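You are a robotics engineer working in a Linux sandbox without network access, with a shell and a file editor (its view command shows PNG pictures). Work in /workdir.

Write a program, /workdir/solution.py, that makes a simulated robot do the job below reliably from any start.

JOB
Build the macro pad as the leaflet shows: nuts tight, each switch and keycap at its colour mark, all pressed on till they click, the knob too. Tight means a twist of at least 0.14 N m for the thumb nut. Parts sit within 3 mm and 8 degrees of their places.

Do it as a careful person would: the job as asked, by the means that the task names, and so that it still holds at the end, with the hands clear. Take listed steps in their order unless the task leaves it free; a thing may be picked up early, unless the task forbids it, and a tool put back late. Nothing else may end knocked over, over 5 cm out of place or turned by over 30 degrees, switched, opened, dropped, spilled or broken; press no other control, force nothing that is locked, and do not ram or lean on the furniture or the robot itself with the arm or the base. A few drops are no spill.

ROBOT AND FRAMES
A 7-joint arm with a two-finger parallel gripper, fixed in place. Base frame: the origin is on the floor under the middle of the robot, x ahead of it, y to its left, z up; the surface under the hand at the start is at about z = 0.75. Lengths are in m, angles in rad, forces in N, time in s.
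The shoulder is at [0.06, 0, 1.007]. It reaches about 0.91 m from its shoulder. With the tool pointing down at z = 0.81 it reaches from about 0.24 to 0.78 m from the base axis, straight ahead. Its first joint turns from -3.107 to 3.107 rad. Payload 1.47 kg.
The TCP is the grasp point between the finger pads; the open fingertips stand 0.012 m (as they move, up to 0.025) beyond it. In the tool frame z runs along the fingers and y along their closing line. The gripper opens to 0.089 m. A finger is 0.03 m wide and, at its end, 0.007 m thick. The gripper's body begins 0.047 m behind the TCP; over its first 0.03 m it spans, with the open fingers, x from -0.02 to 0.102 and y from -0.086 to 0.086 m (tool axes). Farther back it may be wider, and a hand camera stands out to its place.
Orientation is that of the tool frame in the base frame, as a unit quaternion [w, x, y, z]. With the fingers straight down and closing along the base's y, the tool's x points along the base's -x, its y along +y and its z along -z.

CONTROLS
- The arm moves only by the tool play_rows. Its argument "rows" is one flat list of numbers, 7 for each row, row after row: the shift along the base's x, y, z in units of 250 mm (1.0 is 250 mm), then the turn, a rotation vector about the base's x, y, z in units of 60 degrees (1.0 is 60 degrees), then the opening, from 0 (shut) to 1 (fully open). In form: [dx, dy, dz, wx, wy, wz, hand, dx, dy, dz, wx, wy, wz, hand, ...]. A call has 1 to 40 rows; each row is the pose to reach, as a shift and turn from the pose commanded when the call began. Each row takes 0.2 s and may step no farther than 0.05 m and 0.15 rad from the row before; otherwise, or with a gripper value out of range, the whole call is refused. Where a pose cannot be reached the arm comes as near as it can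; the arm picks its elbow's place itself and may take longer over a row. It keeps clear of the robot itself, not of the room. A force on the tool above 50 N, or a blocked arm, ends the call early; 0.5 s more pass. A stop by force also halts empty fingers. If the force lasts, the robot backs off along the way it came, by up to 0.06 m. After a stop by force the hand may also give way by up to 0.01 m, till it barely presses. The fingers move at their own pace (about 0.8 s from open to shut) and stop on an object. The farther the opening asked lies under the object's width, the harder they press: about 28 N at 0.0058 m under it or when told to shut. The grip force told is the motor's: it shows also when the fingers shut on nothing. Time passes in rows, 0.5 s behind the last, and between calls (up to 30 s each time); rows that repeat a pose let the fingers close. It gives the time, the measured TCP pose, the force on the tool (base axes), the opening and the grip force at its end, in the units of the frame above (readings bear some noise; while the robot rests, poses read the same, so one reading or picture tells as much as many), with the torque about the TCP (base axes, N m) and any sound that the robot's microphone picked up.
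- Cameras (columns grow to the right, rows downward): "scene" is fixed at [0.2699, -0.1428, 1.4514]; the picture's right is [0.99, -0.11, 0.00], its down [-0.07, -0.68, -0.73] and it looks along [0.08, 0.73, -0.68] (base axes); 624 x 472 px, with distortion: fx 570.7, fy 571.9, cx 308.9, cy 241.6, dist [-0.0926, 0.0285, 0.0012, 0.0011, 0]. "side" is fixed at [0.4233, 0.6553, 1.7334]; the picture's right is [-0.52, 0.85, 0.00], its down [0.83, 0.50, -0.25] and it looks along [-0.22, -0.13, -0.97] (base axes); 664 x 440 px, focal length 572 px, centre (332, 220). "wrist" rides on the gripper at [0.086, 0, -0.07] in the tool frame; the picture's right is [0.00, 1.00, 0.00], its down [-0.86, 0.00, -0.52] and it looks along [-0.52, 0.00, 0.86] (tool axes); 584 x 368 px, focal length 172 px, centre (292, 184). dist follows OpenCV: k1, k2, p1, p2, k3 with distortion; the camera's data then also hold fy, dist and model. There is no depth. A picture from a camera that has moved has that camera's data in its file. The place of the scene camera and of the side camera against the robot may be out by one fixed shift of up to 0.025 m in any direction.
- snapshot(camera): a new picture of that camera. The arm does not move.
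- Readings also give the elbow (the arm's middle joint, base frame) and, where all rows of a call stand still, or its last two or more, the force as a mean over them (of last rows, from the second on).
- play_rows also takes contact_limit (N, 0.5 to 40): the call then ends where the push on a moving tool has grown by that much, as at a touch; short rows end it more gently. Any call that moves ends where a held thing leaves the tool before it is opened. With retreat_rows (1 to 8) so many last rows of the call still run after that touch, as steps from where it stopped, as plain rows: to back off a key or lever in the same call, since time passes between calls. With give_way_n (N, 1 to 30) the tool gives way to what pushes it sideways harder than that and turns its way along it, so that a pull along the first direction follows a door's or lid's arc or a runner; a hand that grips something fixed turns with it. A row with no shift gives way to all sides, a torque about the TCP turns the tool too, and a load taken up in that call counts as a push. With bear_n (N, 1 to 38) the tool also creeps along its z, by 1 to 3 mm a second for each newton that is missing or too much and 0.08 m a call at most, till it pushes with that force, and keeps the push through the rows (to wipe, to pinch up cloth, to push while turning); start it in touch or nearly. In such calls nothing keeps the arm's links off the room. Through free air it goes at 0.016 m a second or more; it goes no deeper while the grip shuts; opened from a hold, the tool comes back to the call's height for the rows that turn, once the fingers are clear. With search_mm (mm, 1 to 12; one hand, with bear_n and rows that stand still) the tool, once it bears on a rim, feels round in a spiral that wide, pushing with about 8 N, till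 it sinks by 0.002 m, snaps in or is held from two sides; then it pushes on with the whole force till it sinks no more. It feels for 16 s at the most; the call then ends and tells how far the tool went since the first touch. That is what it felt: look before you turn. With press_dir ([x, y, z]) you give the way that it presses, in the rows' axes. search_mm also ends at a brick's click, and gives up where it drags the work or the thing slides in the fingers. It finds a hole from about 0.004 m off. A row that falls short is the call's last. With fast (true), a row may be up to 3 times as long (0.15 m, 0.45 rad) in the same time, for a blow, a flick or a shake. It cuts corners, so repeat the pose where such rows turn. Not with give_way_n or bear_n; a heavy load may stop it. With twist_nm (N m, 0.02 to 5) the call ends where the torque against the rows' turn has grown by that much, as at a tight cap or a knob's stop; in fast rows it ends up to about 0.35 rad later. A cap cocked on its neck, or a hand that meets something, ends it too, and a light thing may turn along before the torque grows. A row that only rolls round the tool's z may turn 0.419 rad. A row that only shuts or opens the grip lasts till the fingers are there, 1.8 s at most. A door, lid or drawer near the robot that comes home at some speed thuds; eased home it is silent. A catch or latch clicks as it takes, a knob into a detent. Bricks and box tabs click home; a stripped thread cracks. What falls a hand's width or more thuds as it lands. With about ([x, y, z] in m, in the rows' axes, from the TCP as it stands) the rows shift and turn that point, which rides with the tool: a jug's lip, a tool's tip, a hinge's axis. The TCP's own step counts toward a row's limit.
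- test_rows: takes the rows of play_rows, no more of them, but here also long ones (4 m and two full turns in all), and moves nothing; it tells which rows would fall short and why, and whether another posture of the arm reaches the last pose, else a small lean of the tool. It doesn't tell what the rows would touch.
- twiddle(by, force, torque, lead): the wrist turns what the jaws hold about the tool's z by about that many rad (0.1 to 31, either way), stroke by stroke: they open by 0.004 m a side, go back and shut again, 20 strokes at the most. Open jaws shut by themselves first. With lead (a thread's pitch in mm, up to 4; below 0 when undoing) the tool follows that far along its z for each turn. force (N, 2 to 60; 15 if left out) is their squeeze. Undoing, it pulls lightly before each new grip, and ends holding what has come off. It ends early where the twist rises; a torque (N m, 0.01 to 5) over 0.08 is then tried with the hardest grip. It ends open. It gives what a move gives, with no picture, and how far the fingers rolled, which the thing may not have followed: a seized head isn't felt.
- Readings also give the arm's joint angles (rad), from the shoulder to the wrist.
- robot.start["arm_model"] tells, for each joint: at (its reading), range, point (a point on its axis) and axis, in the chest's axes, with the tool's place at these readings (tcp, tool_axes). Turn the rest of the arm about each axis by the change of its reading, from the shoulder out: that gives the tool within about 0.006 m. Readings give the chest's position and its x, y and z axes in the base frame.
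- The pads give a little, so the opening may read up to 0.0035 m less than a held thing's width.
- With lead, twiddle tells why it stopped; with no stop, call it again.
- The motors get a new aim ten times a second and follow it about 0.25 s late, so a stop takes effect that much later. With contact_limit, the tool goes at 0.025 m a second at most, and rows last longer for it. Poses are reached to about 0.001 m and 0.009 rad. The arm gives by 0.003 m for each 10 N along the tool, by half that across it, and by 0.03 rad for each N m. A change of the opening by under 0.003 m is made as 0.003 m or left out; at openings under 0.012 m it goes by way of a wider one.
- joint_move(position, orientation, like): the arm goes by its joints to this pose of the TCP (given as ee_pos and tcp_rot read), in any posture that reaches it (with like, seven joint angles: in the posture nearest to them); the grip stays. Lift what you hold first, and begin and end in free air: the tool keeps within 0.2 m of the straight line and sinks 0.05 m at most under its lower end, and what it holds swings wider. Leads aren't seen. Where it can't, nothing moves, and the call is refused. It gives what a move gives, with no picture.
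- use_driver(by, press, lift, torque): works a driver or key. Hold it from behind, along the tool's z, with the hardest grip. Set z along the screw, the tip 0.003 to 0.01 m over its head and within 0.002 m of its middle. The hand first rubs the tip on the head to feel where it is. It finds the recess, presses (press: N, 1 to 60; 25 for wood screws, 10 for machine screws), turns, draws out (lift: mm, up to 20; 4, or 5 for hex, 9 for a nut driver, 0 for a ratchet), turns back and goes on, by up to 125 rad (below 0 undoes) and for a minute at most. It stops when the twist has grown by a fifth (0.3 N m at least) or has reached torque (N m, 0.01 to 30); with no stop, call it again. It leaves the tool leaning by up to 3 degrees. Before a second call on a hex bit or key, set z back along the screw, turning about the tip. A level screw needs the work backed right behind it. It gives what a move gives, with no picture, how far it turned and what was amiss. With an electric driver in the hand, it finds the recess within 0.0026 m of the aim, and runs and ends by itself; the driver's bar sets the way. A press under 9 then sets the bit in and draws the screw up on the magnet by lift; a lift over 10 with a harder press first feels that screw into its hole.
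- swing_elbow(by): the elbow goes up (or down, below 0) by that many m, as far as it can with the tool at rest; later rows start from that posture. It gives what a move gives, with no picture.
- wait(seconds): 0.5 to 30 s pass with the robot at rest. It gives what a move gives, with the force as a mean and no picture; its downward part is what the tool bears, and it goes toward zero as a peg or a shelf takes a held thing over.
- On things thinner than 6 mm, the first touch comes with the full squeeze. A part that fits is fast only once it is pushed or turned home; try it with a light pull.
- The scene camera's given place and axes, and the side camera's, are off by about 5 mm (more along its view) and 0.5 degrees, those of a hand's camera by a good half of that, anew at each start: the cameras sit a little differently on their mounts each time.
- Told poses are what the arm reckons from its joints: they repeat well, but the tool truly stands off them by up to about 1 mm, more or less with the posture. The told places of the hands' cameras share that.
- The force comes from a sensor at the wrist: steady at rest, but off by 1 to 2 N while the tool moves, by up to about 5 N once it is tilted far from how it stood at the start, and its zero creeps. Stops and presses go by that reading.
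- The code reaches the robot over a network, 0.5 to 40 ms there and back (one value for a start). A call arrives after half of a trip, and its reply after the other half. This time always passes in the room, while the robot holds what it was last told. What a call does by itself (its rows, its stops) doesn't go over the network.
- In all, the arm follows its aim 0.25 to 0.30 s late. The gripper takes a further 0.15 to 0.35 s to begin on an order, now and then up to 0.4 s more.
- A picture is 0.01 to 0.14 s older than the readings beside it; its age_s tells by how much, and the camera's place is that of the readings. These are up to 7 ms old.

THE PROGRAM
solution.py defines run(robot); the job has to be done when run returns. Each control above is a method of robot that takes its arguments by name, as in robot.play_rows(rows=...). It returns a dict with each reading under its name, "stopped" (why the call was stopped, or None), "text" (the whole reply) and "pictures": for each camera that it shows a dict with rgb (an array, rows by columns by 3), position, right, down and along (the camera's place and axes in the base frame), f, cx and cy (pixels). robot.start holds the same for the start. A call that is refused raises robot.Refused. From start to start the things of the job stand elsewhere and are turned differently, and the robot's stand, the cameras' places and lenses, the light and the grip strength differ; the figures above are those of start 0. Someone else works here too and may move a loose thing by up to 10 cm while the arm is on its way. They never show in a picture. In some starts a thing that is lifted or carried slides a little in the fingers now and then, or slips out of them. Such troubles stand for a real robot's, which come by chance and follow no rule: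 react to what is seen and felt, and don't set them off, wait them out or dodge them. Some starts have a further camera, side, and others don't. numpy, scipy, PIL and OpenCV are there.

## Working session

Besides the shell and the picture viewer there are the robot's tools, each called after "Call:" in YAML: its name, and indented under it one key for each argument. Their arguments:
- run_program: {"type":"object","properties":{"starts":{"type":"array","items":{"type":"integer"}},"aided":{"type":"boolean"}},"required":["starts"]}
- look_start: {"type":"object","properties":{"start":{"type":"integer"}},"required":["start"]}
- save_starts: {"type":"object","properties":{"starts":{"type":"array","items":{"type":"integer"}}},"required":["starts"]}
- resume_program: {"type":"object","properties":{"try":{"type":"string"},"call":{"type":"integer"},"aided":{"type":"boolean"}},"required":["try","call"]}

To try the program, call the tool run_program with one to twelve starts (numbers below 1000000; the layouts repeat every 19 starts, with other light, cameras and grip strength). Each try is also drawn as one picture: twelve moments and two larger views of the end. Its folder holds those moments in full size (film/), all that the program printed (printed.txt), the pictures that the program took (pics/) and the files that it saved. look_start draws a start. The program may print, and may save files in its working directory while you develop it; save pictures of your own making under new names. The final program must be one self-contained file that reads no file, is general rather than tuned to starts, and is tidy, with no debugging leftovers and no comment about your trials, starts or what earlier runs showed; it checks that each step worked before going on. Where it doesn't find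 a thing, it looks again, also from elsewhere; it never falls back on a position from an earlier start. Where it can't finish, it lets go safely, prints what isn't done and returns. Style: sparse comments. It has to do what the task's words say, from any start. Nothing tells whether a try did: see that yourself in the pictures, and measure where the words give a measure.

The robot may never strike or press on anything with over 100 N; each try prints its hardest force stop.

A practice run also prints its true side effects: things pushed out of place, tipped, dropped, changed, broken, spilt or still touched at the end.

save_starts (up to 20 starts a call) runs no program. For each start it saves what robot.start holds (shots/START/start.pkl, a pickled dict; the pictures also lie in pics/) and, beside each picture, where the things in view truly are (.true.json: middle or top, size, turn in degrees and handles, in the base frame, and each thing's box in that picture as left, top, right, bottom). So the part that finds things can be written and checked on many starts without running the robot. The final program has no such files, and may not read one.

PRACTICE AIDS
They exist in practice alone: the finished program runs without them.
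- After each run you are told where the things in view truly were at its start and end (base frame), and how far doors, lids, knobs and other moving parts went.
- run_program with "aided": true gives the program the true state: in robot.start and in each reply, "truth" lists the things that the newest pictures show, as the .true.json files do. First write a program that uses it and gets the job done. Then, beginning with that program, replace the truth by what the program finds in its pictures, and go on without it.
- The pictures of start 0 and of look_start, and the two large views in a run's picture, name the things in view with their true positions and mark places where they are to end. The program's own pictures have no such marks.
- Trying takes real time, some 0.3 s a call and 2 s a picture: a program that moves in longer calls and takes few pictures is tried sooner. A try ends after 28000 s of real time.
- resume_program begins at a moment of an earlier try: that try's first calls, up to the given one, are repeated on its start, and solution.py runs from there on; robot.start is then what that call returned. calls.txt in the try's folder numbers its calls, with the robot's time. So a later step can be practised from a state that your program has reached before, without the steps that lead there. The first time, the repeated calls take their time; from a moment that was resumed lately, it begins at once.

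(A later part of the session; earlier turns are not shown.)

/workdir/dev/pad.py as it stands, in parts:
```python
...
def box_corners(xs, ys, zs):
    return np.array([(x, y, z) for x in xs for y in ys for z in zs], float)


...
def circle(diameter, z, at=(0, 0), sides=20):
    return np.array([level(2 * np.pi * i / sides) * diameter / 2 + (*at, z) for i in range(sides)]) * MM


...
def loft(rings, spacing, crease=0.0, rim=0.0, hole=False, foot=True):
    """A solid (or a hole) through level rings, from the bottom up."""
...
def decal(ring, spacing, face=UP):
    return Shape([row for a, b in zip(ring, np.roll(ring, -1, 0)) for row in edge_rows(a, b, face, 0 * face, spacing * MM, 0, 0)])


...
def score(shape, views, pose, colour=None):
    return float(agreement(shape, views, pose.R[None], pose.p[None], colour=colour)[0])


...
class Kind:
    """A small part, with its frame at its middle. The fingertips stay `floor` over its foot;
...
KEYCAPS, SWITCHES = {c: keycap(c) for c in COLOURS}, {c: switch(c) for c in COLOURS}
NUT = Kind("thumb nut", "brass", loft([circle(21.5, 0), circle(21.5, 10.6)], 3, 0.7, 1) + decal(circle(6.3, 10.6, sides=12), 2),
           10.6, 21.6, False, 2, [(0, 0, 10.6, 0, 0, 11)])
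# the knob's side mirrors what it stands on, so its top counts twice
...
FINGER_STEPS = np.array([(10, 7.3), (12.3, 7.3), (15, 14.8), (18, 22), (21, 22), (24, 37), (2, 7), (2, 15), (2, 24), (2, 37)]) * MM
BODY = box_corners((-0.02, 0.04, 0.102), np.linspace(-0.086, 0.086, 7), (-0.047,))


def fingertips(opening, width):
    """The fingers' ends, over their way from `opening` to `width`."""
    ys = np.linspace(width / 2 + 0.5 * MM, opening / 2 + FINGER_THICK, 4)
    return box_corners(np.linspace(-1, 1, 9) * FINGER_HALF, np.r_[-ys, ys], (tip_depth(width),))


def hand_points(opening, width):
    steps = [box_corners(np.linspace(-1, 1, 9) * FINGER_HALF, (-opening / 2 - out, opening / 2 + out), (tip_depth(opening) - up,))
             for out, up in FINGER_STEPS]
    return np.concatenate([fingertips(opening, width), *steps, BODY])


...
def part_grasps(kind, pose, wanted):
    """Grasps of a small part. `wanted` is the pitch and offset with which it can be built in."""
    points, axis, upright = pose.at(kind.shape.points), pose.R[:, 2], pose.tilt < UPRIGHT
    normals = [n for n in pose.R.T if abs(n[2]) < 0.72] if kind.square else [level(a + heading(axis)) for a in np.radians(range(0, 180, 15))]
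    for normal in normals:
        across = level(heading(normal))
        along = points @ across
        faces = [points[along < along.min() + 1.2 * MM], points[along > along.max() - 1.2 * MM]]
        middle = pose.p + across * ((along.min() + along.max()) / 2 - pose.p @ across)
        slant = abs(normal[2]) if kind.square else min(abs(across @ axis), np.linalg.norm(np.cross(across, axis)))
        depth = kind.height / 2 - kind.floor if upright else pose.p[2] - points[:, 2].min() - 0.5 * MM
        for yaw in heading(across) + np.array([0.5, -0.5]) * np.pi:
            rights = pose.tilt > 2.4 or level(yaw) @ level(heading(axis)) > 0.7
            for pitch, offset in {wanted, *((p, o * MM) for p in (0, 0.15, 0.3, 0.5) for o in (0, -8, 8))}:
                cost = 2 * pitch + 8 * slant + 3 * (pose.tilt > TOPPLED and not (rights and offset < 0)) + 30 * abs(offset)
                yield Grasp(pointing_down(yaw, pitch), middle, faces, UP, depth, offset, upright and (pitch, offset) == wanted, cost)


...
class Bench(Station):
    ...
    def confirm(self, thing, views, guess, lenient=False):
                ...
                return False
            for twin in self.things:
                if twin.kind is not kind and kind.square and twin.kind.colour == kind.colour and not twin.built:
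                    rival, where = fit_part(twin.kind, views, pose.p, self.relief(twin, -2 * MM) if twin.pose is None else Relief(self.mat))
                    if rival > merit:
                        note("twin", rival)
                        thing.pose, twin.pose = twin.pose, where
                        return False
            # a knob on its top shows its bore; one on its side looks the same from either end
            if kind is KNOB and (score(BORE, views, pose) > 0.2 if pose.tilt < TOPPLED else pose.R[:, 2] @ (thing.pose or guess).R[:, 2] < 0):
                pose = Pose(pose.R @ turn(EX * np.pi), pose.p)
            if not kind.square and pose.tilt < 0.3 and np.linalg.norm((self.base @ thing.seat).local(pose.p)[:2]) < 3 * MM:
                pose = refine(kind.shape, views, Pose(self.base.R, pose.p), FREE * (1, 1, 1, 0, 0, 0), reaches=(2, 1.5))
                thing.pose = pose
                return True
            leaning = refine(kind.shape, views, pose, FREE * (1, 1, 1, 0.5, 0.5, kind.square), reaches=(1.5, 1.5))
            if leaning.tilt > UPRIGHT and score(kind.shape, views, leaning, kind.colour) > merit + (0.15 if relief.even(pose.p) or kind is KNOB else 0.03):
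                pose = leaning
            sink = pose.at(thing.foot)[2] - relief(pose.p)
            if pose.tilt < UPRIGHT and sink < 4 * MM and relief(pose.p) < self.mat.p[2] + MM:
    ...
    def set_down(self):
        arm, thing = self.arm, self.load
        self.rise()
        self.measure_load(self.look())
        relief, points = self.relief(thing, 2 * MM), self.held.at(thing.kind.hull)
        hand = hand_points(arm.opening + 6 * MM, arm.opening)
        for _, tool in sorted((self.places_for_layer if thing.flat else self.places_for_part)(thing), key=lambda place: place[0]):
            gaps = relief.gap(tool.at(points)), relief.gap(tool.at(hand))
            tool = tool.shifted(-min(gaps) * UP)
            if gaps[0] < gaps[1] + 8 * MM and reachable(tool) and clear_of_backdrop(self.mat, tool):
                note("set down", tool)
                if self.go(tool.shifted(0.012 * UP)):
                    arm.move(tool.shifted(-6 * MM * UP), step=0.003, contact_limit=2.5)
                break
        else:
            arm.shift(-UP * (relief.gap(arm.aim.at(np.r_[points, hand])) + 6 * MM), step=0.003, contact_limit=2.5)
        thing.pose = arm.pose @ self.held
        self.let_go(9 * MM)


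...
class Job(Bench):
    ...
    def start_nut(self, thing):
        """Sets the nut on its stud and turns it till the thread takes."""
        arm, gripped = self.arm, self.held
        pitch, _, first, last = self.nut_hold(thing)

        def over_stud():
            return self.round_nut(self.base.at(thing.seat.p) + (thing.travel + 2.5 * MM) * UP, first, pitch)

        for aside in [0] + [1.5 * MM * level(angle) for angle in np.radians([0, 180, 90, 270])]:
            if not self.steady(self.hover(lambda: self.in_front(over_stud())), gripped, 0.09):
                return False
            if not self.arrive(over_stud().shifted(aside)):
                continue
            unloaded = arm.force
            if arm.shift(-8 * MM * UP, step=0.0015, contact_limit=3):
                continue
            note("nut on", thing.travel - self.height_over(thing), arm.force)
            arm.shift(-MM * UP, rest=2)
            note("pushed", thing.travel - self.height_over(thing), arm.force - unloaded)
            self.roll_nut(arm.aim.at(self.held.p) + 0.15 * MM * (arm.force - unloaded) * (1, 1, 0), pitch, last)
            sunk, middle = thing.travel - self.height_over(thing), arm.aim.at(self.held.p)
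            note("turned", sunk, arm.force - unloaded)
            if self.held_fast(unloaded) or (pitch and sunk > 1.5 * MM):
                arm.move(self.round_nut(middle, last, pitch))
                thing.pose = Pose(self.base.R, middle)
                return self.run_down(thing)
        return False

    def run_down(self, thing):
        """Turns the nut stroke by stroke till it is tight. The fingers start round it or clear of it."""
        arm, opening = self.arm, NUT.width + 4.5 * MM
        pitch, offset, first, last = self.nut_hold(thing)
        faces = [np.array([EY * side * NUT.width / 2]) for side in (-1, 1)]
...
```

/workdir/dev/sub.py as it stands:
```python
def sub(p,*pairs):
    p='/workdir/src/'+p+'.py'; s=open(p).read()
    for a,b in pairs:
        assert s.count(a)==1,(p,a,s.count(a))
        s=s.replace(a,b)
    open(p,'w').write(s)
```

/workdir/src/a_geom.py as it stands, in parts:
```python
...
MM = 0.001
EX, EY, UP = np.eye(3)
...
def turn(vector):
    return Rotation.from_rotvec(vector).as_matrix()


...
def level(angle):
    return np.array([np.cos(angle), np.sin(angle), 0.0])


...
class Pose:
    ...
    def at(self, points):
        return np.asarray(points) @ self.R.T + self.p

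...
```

View /workdir/v/m.png

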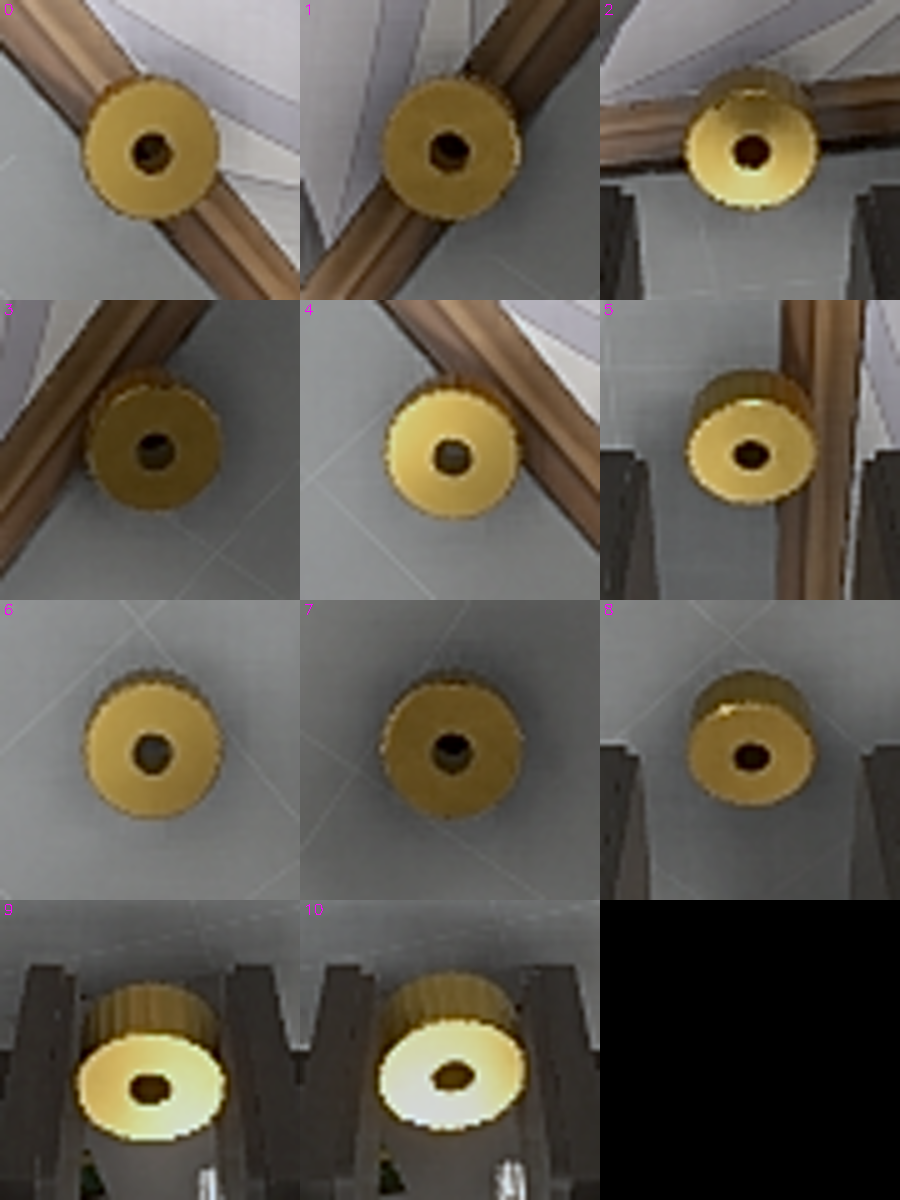

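View /workdir/start0/pics/000_scene.png

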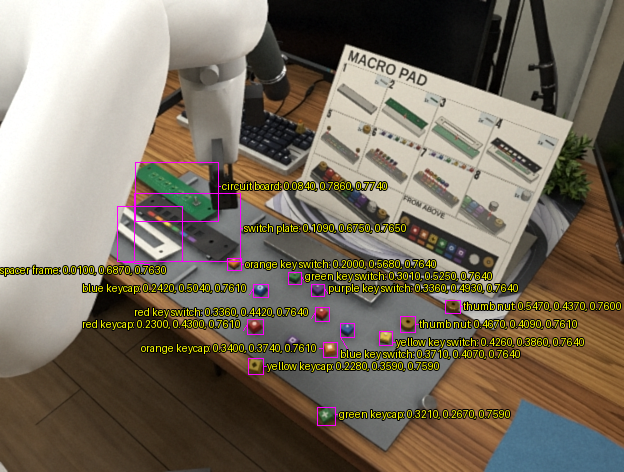

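```bash
cd /workdir; python3 - <<'E'
import sys; sys.path.insert(0,'dev')
from sub import sub
sub('e_parts',
('''NUT = Kind("thumb nut", "brass", loft([circle(21.5, 0), circle(21.5, 10.6)], 3, 0.7, 1) + decal(circle(6.3, 10.6, sides=12), 2),
           10.6,''','''NUT = Kind("thumb nut", "brass", loft([circle(21.5, 0), circle(21.5, 10.6)], 3, 0.7, 1)
           + decal(circle(6.3, 10.6, sides=12), 2) + decal(circle(6.3, 0, sides=12), 2, -UP), 10.6,'''))
sub('f_grasp',
('''def fingertips(''','''WRIST = np.concatenate([circle(diameter, -back, sides=72) for diameter, back in ((90, 100), (200, 210), (242, 247), (200, 285))])


def fingertips('''),
("BODY = box_corners((-0.02, 0.04, 0.102), np.linspace(-0.086, 0.086, 7), (-0.047,))\n\n\n","BODY = box_corners((-0.02, 0.04, 0.102), np.linspace(-0.086, 0.086, 7), (-0.047,))\n"),
('''            rights = pose.tilt > 2.4 or level(yaw)''','''            rights = inverted or level(yaw)'''),
("    points, axis, upright = pose.at(kind.shape.points), pose.R[:, 2], pose.tilt < UPRIGHT\n","    points, axis, upright, inverted = pose.at(kind.shape.points), pose.R[:, 2], pose.tilt < UPRIGHT, pose.tilt > 2.4\n"),
("for p in (0, 0.15, 0.3, 0.5) for o in (0, -8, 8))}:","for p in (-0.3 * inverted, 0, 0.15, 0.3, 0.5) for o in (0, -8, 8))}:"),
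("cost = 2 * pitch + 8 * slant","cost = (2 + 3 * inverted) * pitch + 8 * slant"),
)
sub('h_bench',
('''            # a knob on its top shows its bore; one on its side looks the same from either end
            if kind is KNOB and (score(BORE, views, pose) > 0.2 if pose.tilt < TOPPLED else pose.R[:, 2] @ (thing.pose or guess).R[:, 2] < 0):
                pose = Pose(pose.R @ turn(EX * np.pi), pose.p)
''','''            # a knob on its top shows its bore; else the two ends of a round part look alike
            if kind is KNOB and pose.tilt < TOPPLED:
                pose = pose.turned_over() if score(BORE, views, pose) > 0.2 else pose
            elif not kind.square and pose.R[:, 2] @ (thing.pose or guess).R[:, 2] < 0:
                pose = pose.turned_over()
'''),
("        hand = hand_points(arm.opening + 6 * MM, arm.opening)\n","        hand = np.r_[hand_points(arm.opening + 6 * MM, arm.opening), WRIST]\n"),
)
sub('i_job',
('''                return self.run_down(thing)
        return False
''','''                return self.run_down(thing)
        self.set_down()
        if thing.tries:
            # the thread takes from one face only, and a nut that fell may lie on the other
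            thing.pose = thing.pose.turned_over()
        return False
'''))
E
sed -n '/^class Pose/,$p' src/a_geom.py
```

```text
class Pose:
    def __init__(self, R, p):
        self.R, self.p = np.array(R, float), np.array(p, float)

    @staticmethod
    def flat(x, y, z, yaw):
        return Pose(turn(UP * yaw), (x, y, z))

    def __matmul__(self, other):
        return Pose(self.R @ other.R, self.at(other.p))

    def inverse(self):
        return Pose(self.R.T, -self.R.T @ self.p)

    def at(self, points):
        return np.asarray(points) @ self.R.T + self.p

    def local(self, points):
        return (np.asarray(points) - self.p) @ self.R

    def shifted(self, by):
        return Pose(self.R, self.p + by)

    @property
    def yaw(self):
        return heading(self.R[:, 0])

    @property
    def tilt(self):
        return float(np.arccos(np.clip(self.R[2, 2], -1, 1)))
```

```bash
cd /workdir && ls && wc -l src/*.py && cat src/a_geom.py
```

```text
dev
pics
runs
shots
solution.py
src
start0
v
   81 src/a_geom.py
  142 src/b_view.py
  216 src/c_fit.py
   67 src/d_calib.py
  335 src/e_parts.py
  137 src/f_arm.py
  130 src/f_grasp.py
  116 src/g_eyes.py
  279 src/h_bench.py
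  387 src/i_job.py
 1890 total
"""Builds the macro pad: three layers on the base, two nuts, six switches, six keycaps, the knob."""
import copy
from contextlib import suppress

import cv2
import numpy as np
from scipy.optimize import least_squares
from scipy.spatial.transform import Rotation

MM = 0.001
EX, EY, UP = np.eye(3)


# ---------------------------------------------------------------- geometry

def turn(vector):
    return Rotation.from_rotvec(vector).as_matrix()


def rotvec(R):
    return Rotation.from_matrix(R).as_rotvec()


def unit(v):
    return v / np.maximum(np.linalg.norm(v, axis=-1, keepdims=True), 1e-12)


def wrap(angle, period=2 * np.pi):
    return (angle + period / 2) % period - period / 2


def heading(v):
    return float(np.arctan2(v[1], v[0]))


def level(angle):
    return np.array([np.cos(angle), np.sin(angle), 0.0])


def swing(a, b):
    """The least turn that takes direction a to direction b."""
    axis = np.cross(a, b)
    return turn(unit(axis) * np.arctan2(np.linalg.norm(axis), a @ b))


def pointing_down(yaw, pitch=0.0):
    return turn(UP * yaw) @ np.diag([1.0, -1.0, -1.0]) @ turn(EY * pitch)


class Pose:
    def __init__(self, R, p):
        self.R, self.p = np.array(R, float), np.array(p, float)

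    @staticmethod
    def flat(x, y, z, yaw):
        return Pose(turn(UP * yaw), (x, y, z))

    def __matmul__(self, other):
        return Pose(self.R @ other.R, self.at(other.p))

    def inverse(self):
        return Pose(self.R.T, -self.R.T @ self.p)

    def at(self, points):
        return np.asarray(points) @ self.R.T + self.p

    def local(self, points):
        return (np.asarray(points) - self.p) @ self.R

    def shifted(self, by):
        return Pose(self.R, self.p + by)

    @property
    def yaw(self):
        return heading(self.R[:, 0])

    @property
    def tilt(self):
        return float(np.arccos(np.clip(self.R[2, 2], -1, 1)))
```

```bash
cd /workdir && cat src/i_job.py
```

```text
# ---------------------------------------------------------------- the steps

TIGHT, FIRM, THREAD = 0.23, 0.16, 0.8 * MM
ASIDE = 5 * MM


def likeliest_spot(misses):
    """The shift (x, y, yaw) at which a layer may pass the studs. A miss that went deeper than others was on their chamfers."""
    errors = np.random.default_rng(0).normal(size=(2000, 3)) * (1.1 * MM, 0.8 * MM, 0.003)

    def passes(spot, play=0.0):
        dx, dy, yaw = (errors - spot).T
        return np.prod([ramp(np.hypot(dx, dy + yaw * x) - play, 1.15 * MM, 0.65 * MM) for x in HOLES[:, 0]], 0)

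    belief, highest = np.ones(len(errors)), max(miss.p[2] for miss in misses)
    for miss in misses:
        spot = np.r_[miss.p[:2], miss.yaw]
        belief *= 1 - 0.9 * passes(spot)
        if miss.p[2] < highest - 0.8 * MM:
            belief *= 0.25 + passes(spot, 0.8 * MM)
    return max(errors[:400], key=lambda spot: passes(spot) @ belief)


class Job(Bench):
    def __init__(self, robot):
        things = [Thing(layer, 0, 0, z, top - z) for layer, z, top in ((BOARD, 14, STUD_TOP), (SPACER, 16, STUD_TOP), (PLATE, 20, SHAFT_TOP))]
        things += [Thing(NUT, x, y, PLATE_TOP, STUD_TOP - PLATE_TOP) for x, y, _ in HOLES[::-1] / MM]
        things += [Thing(SWITCHES[colour], x, 0, PLATE_TOP - 5, 5) for colour, x in zip(COLOURS, KEYS)]
        things += [Thing(KEYCAPS[colour], x, 0, PLATE_TOP + 7, 3.6) for colour, x in zip(COLOURS, KEYS)]
        things += [Thing(KNOB, SHAFT, 0, PLATE_TOP + 3, 8)]
        super().__init__(robot, things)
        self.bases = []

    # The pad lies loose on the mat, so its place is checked before each part goes on.

    def top_layer(self):
        return next((thing for thing in self.things[::-1] if thing.flat and thing.built), None)

    def put_base(self, pose):
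        self.base = Pose.flat(*pose.p[:2], self.mat.p[2], pose.yaw)
        for thing in self.things:
            if thing.built:
                thing.pose = self.base @ thing.seat

    def measure_base(self):
        """The base as the hand sees it either way round, since the arm's small errors go with its posture."""
        views = []
        for way in (1, -1):
            for x in (0.13, -0.02):
                self.go(self.over(self.base.at((way * x, 0, 0)), heading(way * self.base.R[:, 0])), grip=0.07)
                views.append(self.look())
        if not self.follow_pad(views, 0):
            self.find_pad()
        else:
            self.bases = [refine(BASE + STUDS, pair, self.base, FREE * (1, 1, 0.03, 0, 0, 1)) for pair in (views[:2], views[2:])]
            note("bases", *self.bases, score(STUDS, views, self.base))

    def follow_pad(self, views, slack=3.5 * MM):
        """Takes the pad's place from pictures, unless it is within the slack. False if they don't show it near where it was."""
        top = self.top_layer()
        shape = top.kind.shape.lowered(-top.seat.p[2]) if top else BASE
        covers = [thing.pose.at(thing.kind.hull) for thing in self.things if thing.built and not thing.flat]
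        views = [view.without(covers + ([(view.tool @ self.held).at(self.load.kind.hull)] if self.arm.holding else [])) for view in views]
        shifts = box_corners(*[np.arange(-8, 9, 2) * MM] * 2, (0,))
        pose = evolve(shape, views, np.tile(self.base.R, (len(shifts), 1, 1)), self.base.p + shifts, np.array([1.5, 1.5, 0, 0, 0, 10]) * MM,
                      allowed=lambda R, p: 10 * np.linalg.norm(p - self.base.p, axis=1), keep=12)[0]
        pose = refine(shape, views, pose, np.array([1, 1, 0, 0, 0, 5]) * MM, reaches=(2, 1.5, 1.5))
        note("pad", score(shape, views, pose), score(shape.crosswise(), views, pose), self.base.inverse() @ pose)
        if score(shape, views, pose) < 0.22 or score(shape.crosswise(), views, pose) < 0.15:
            return False
        if np.linalg.norm(pose.at(HOLES) - self.base.at(HOLES), axis=1).max() > slack or (top and top.kind is PLATE):
            self.put_base(pose)
            self.bases = [self.base] * 2
        return True

    def find_pad(self):
        top = self.top_layer()
        for sweep in ((0.135, -0.02), (0.1, 0.03)):
            views = self.sweep(*sweep)
            if top:
                merit, pose = find_layer(top.kind, views, self.mat, top.seat.p[2] + top.kind.thickness)
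            else:
                merit, pose = find_base(views, self.mat, [thing.pose for thing in self.others(self.load) if thing.flat])
            note("find pad", merit, pose)
            if merit > 0.3:
                self.put_base(pose)
                self.bases = [self.base] * 2
                return
        raise Stuck("the base isn't found")

    def hover(self, way):
        """Takes the load along way() to the pad. Returns a picture from there, which shows the pad in its place."""
        for again in (False, True):
            self.go(*way())
            view = self.look()
            if self.follow_pad([view]) or again:
                return view
            self.find_pad()

    def arrive(self, target):
        """False if the hand doesn't get over the target."""
        self.go(target)
        self.arm.settle(target)
        return np.linalg.norm((self.arm.pose.p - target.p)[:2]) < 4 * MM

    def in_front(self, tool):
        """Over the plain mat, against which the load shows well."""
        return [tool.shifted(-0.05 * self.mat.R[:, 1])]

    def offset(self, thing):
        return (self.base @ thing.seat).local(thing.pose.p)

    def at_seat(self, thing, slack=3 * MM):
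        miss = self.offset(thing)
        turned = abs(wrap(thing.pose.yaw - self.base.yaw, np.pi if thing.flat else np.pi / 2)) * (thing.kind not in (NUT, KNOB))
        return np.linalg.norm(miss[:2]) < 3 * MM and abs(miss[2]) < slack and max(thing.pose.tilt, turned) < (0.028 if thing.flat else 0.14)

    def height_over(self, thing):
        return self.arm.pose.at(self.held.at(thing.foot))[2] - self.base.at(thing.seat.at(thing.foot))[2]

    def steady(self, view, gripped, slack):
        """Whether the load still sits in the fingers as it was gripped."""
        if not self.measure_load(view):
            return False
        lean = np.arccos(np.clip(self.held.R[:, 2] @ gripped.R[:, 2], -1, 1))
        return np.linalg.norm(self.held.p - gripped.p) < 2.8 * MM and lean < slack

    # Layers

    def stack(self, thing):
        """Lowers a layer over the studs. Where it meets one, it tries the likeliest other spot."""
        arm = self.arm

        def mouth():
            return (self.bases[int(self.held.R[0, 0] < 0)] @ thing.seat).shifted(thing.travel * UP)

        def way():
            beside = mouth().shifted(0.02 * UP - 0.07 * self.mat.R[:, 1]) @ self.held.inverse()
            path = between(arm.aim, beside, 1.0)
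            middle = path[len(path) // 2]
            return middle.shifted(-self.mat.R[:, 1] * max(0, self.mat.local(middle.p)[1] - 0.02)), beside

        self.hover(way)
        self.go(mouth().shifted(0.02 * UP) @ self.held.inverse())
        misses, trial, sunk = [], np.zeros(3), False
        for attempt in range(12):
            if (attempt % 3 == 0 or sunk) and not self.measure_load(self.look()):
                return False
            target = mouth() @ Pose.flat(*trial[:2], 3 * MM, trial[2]) @ self.held.inverse()
            arm.move(target, rest=1, contact_limit=4)
            arm.settle(target)
            arm.shift(UP * (4.5 * MM - self.height_over(thing)), step=0.0015, contact_limit=2.5)
            there = mouth().inverse() @ arm.pose @ self.held
            note("try", trial, there, arm.force, bool(arm.stopped))
            sunk = there.p[2] < -4.5 * MM - (thing.kind is PLATE) * 2 * MM
            if sunk and self.measure_load(self.look()) and abs((arm.pose @ self.held).R[2, 0]) < 0.025:
                thing.pose = self.base @ thing.seat
                self.let_go(8 * MM)
                return self.confirm(thing, self.inspect(self.base.p), thing.pose) and self.at_seat(thing)
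            misses.append(there)
            trial = likeliest_spot(misses)
            arm.shift(UP * (3 * MM - there.p[2] + 8 * MM * sunk), step=0.004)
        return False

    # Nuts

    def nut_hold(self, thing):
        """The pitch and offset of the fingers on a nut, and the wrist's roll at the start and end of a stroke."""
        stud = self.base.at(thing.seat.p) + 0.005 * UP
        for pitch, offset, roll in ((0, 0, 2.4), (0.15, -8 * MM, 1.0), (0.15, -8 * MM, 0.7), (0.3, -8 * MM, 0.8), (0.3, -8 * MM, 0.5)):
            R = pointing_down(azimuth(stud) + roll, pitch)
            if spare_reach(Pose(R, stud - R @ (offset, 0, 0.022))) > 3 * MM:
                break
        return pitch, offset, roll, max(-roll, -2.0)

    def round_nut(self, middle, roll, pitch):
        R = pointing_down(azimuth(middle) + roll, pitch)
        return Pose(R, middle - R @ self.held.p)

    def roll_nut(self, middle, pitch, end, lead=THREAD, **options):
        start = wrist_roll(self.arm.aim)
        rolls = np.linspace(start, end, 2 + int(abs(end - start) / (0.13 if pitch else 0.33)))
        self.arm.play([self.round_nut(middle + UP * lead * (roll - start) / (2 * np.pi), roll, pitch) for roll in rolls], **options)

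    def held_fast(self, unloaded):
        """A light pull, in short steps, so that the pad isn't lifted along."""
        arm = self.arm
        for _ in range(4):
            if arm.force[2] - unloaded[2] > -2.2:
                arm.shift(2 * MM * UP, rest=2)
                note("pull", arm.force - unloaded)
        return arm.force[2] - unloaded[2] < -2.2

    def start_nut(self, thing):
        """Sets the nut on its stud and turns it till the thread takes."""
        arm, gripped = self.arm, self.held
        pitch, _, first, last = self.nut_hold(thing)

        def over_stud():
            return self.round_nut(self.base.at(thing.seat.p) + (thing.travel + 2.5 * MM) * UP, first, pitch)

        for aside in [0] + [1.5 * MM * level(angle) for angle in np.radians([0, 180, 90, 270])]:
            if not self.steady(self.hover(lambda: self.in_front(over_stud())), gripped, 0.09):
                return False
            if not self.arrive(over_stud().shifted(aside)):
                continue
            unloaded = arm.force
            if arm.shift(-8 * MM * UP, step=0.0015, contact_limit=3):
                continue
            note("nut on", thing.travel - self.height_over(thing), arm.force)
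            arm.shift(-MM * UP, rest=2)
            note("pushed", thing.travel - self.height_over(thing), arm.force - unloaded)
            self.roll_nut(arm.aim.at(self.held.p) + 0.15 * MM * (arm.force - unloaded) * (1, 1, 0), pitch, last)
            sunk, middle = thing.travel - self.height_over(thing), arm.aim.at(self.held.p)
            note("turned", sunk, arm.force - unloaded)
            if self.held_fast(unloaded) or (pitch and sunk > 1.5 * MM):
                arm.move(self.round_nut(middle, last, pitch))
                thing.pose = Pose(self.base.R, middle)
                return self.run_down(thing)
        self.set_down()
        if thing.tries:
            # the thread takes from one face only, and a nut that fell may lie on the other
            thing.pose = thing.pose.turned_over()
        return False

    def run_down(self, thing):
        """Turns the nut stroke by stroke till it is tight. The fingers start round it or clear of it."""
        arm, opening = self.arm, NUT.width + 4.5 * MM
        pitch, offset, first, last = self.nut_hold(thing)
        faces = [np.array([EY * side * NUT.width / 2]) for side in (-1, 1)]
        # beside the encoder's shaft the fingertips must ride high
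        middle = np.r_[thing.pose.p[:2], self.base.at(thing.seat.p)[2] + (0.5 if pitch else 3) * MM]
        self.held = Grasp(pointing_down(0, pitch), 0 * UP, faces, UP, NUT.height / 2 - NUT.floor, offset, True, 0).tool.inverse()

        def twist():
            return arm.torque[2] + np.cross(arm.pose.p - middle, arm.force)[2]

        if arm.holding:
            arm.set_grip(opening)
        elif not self.go(self.round_nut(middle, first, pitch), grip=opening):
            return False
        firm = 0
        for _ in range(int(9 * 2 * np.pi / (first - last)) + 5):
            self.roll_nut(middle, pitch, first, 0)
            idle, unloaded = twist(), arm.force
            arm.set_grip(0)
            if abs(arm.opening - NUT.width) > 2 * MM:
                break
            self.roll_nut(middle, pitch, last, twist_nm=0.19)
            note("stroke", wrist_roll(arm.pose), arm.force - unloaded, twist() - idle, arm.opening, bool(arm.stopped))
            twists, steps = [twist() - idle], 4 if arm.stopped else 14
            if not arm.stopped:
                middle[:2] += 0.12 * MM * (arm.force - unloaded)[:2]
            if arm.stopped or twists[0] > FIRM / 2:
                while len(twists) <= steps and twists[-1] < TIGHT:
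                    self.roll_nut(arm.aim.at(self.held.p), pitch, wrist_roll(arm.aim) - 0.04)
                    twists.append(twist() - idle)
                note("snug", np.array(twists) * 100)
                # a weak grip rides over the knurl before the full twist, so a lesser one counts if it comes back
                firm += 3 if twists[-1] > TIGHT else np.mean(sorted(twists)[-2:]) > FIRM
            if firm >= 3:
                break
            arm.set_grip(opening)
        thing.pose = Pose(self.base.R, middle)
        self.let_go(4 * MM)
        views = self.inspect(middle)
        self.follow_pad(views)
        return firm >= 3 and self.confirm(thing, views, self.base @ thing.seat) and self.at_seat(thing)

    # Switches, keycaps and the knob

    def upright_at(self, point, grip_point):
        """The tool along the pad with `grip_point` (tool frame) at the point, leaning out only as far as the reach demands."""
        for lean in np.radians(np.arange(0, 8, 0.5)):
            R = turn(level(azimuth(point) - np.pi / 2) * lean) @ pointing_down(self.base.yaw + np.pi)
            if spare_reach(Pose(R, point - R @ grip_point)) > SPARE:
                break
        return Pose(R, point - R @ grip_point)

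    def press_on(self, thing):
        arm, gripped = self.arm, self.held

        def over_seat():
            return self.upright_at(self.base.at(thing.seat.at(thing.foot)) + (thing.travel + 2.5 * MM) * UP, self.held.at(thing.foot))

        for _ in range(3):
            if not self.steady(self.hover(lambda: self.in_front(over_seat())), gripped, 0.17):
                return False
            if not self.arrive(over_seat()):
                continue
            arm.snapped = False
            arm.bear(14, 10, search_mm=3)
            note("search", self.height_over(thing), arm.pose.p - over_seat().p, arm.snapped, arm.stopped)
            if not arm.snapped and self.height_over(thing) < max(thing.travel - 1.5 * MM, 2.5 * MM):
                arm.bear(16)
                note("bear", self.height_over(thing), arm.snapped)
            if arm.snapped or self.height_over(thing) < 2.8 * MM:
                thing.pose = self.base @ thing.seat
                self.let_go()
                return arm.snapped or self.press_home(thing)
        return False

    def press_home(self, thing):
        """Pushes on the thing's top with shut fingers till it clicks."""
        arm, top = self.arm, self.base.at(thing.seat.p) + UP * (thing.kind.height / 2 + 4 * MM)
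        arm.set_grip(0)
        if not self.arrive(self.upright_at(top, np.array([ASIDE * thing.kind.square, 0, tip_depth(0)]))):
            return False
        arm.snapped, thing.pressed = False, True
        for force in (16, 23, 28, 34):
            if not arm.snapped:
                arm.bear(force, 8)
                note("press", force, arm.force, arm.snapped, arm.pose.p[2] + 4 * MM - tip_depth(0) - top[2])
        return arm.snapped

    # The whole job

    def attempt(self, thing):
        """One try at building a thing in, from wherever it lies. True once it sits."""
        arm, kind = self.arm, thing.kind
        self.locate(thing)
        if thing.flat and self.at_seat(thing):
            return True
        seated = not thing.flat and self.at_seat(thing, thing.travel + 3 * MM)
        if seated and not thing.pressed:
            thing.pressed = True
            return self.run_down(thing) if kind is NUT else self.press_home(thing)
        grasp = self.choose_grasp(thing, self.nut_hold(thing)[:2] if kind is NUT else (0, ASIDE * (kind is not KNOB)))
        if not (thing.flat or seated) and (grasp is None or len(thing.failed) > 3):
            note("no grasp")
            thing.failed = []
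            self.make_room(thing)
            return False
        if grasp is None or not self.take(thing, grasp):
            return False
        thing.pressed, gripped_at = False, arm.aim
        if seated and self.held_fast(grasp.unloaded):
            note("held fast", arm.force)
            arm.move(gripped_at)
            self.let_go()
            return kind is not NUT and self.at_seat(thing, 2 * MM)
        if not arm.shift(0.008 * UP, step=0.003, contact_limit=5):
            note("snagged", arm.force)
            self.let_go()
            return False
        self.rise()
        if grasp.ready and (self.stack if thing.flat else self.start_nut if kind is NUT else self.press_on)(thing):
            return True
        if arm.holding:
            self.set_down()
        return False

    def build_in(self, thing):
        for thing.tries in range(12):
            try:
                thing.built = self.attempt(thing)
            except Slipped:
                lost, pose = self.load, self.arm.pose @ self.held
                lost.pose = pose.shifted(-UP * self.relief(lost).gap(pose.at(lost.kind.hull)))
                note("SLIPPED", lost.pose)
            if thing.built:
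                note("BUILT", thing.kind.name)
                self.put_base(thing.pose if thing.kind is PLATE and abs(wrap(thing.pose.yaw - self.base.yaw)) < 0.1 else self.base)
                return
        raise Stuck(f"the {thing.kind.name} won't go on")

    def withdraw(self):
        with suppress(Slipped, self.robot.Refused):
            if self.arm.holding:
                self.set_down()
        with suppress(Slipped, self.robot.Refused):
            if self.mat is not None:
                self.rise()
                self.arm.fly(Pose(self.arm.aim.R, (*self.arm.aim.p[:2], self.mat.p[2] + 0.2)))


def run(robot):
    job = Job(robot)
    try:
        job.survey()
        job.measure_base()
        for thing in job.things:
            job.build_in(thing)
        print("The macro pad is built.")
    except (Stuck, robot.Refused) as reason:
        print(f"Stopped: {reason}. Not done:", ", ".join(thing.kind.name for thing in job.things if not thing.built))
    job.withdraw()
```

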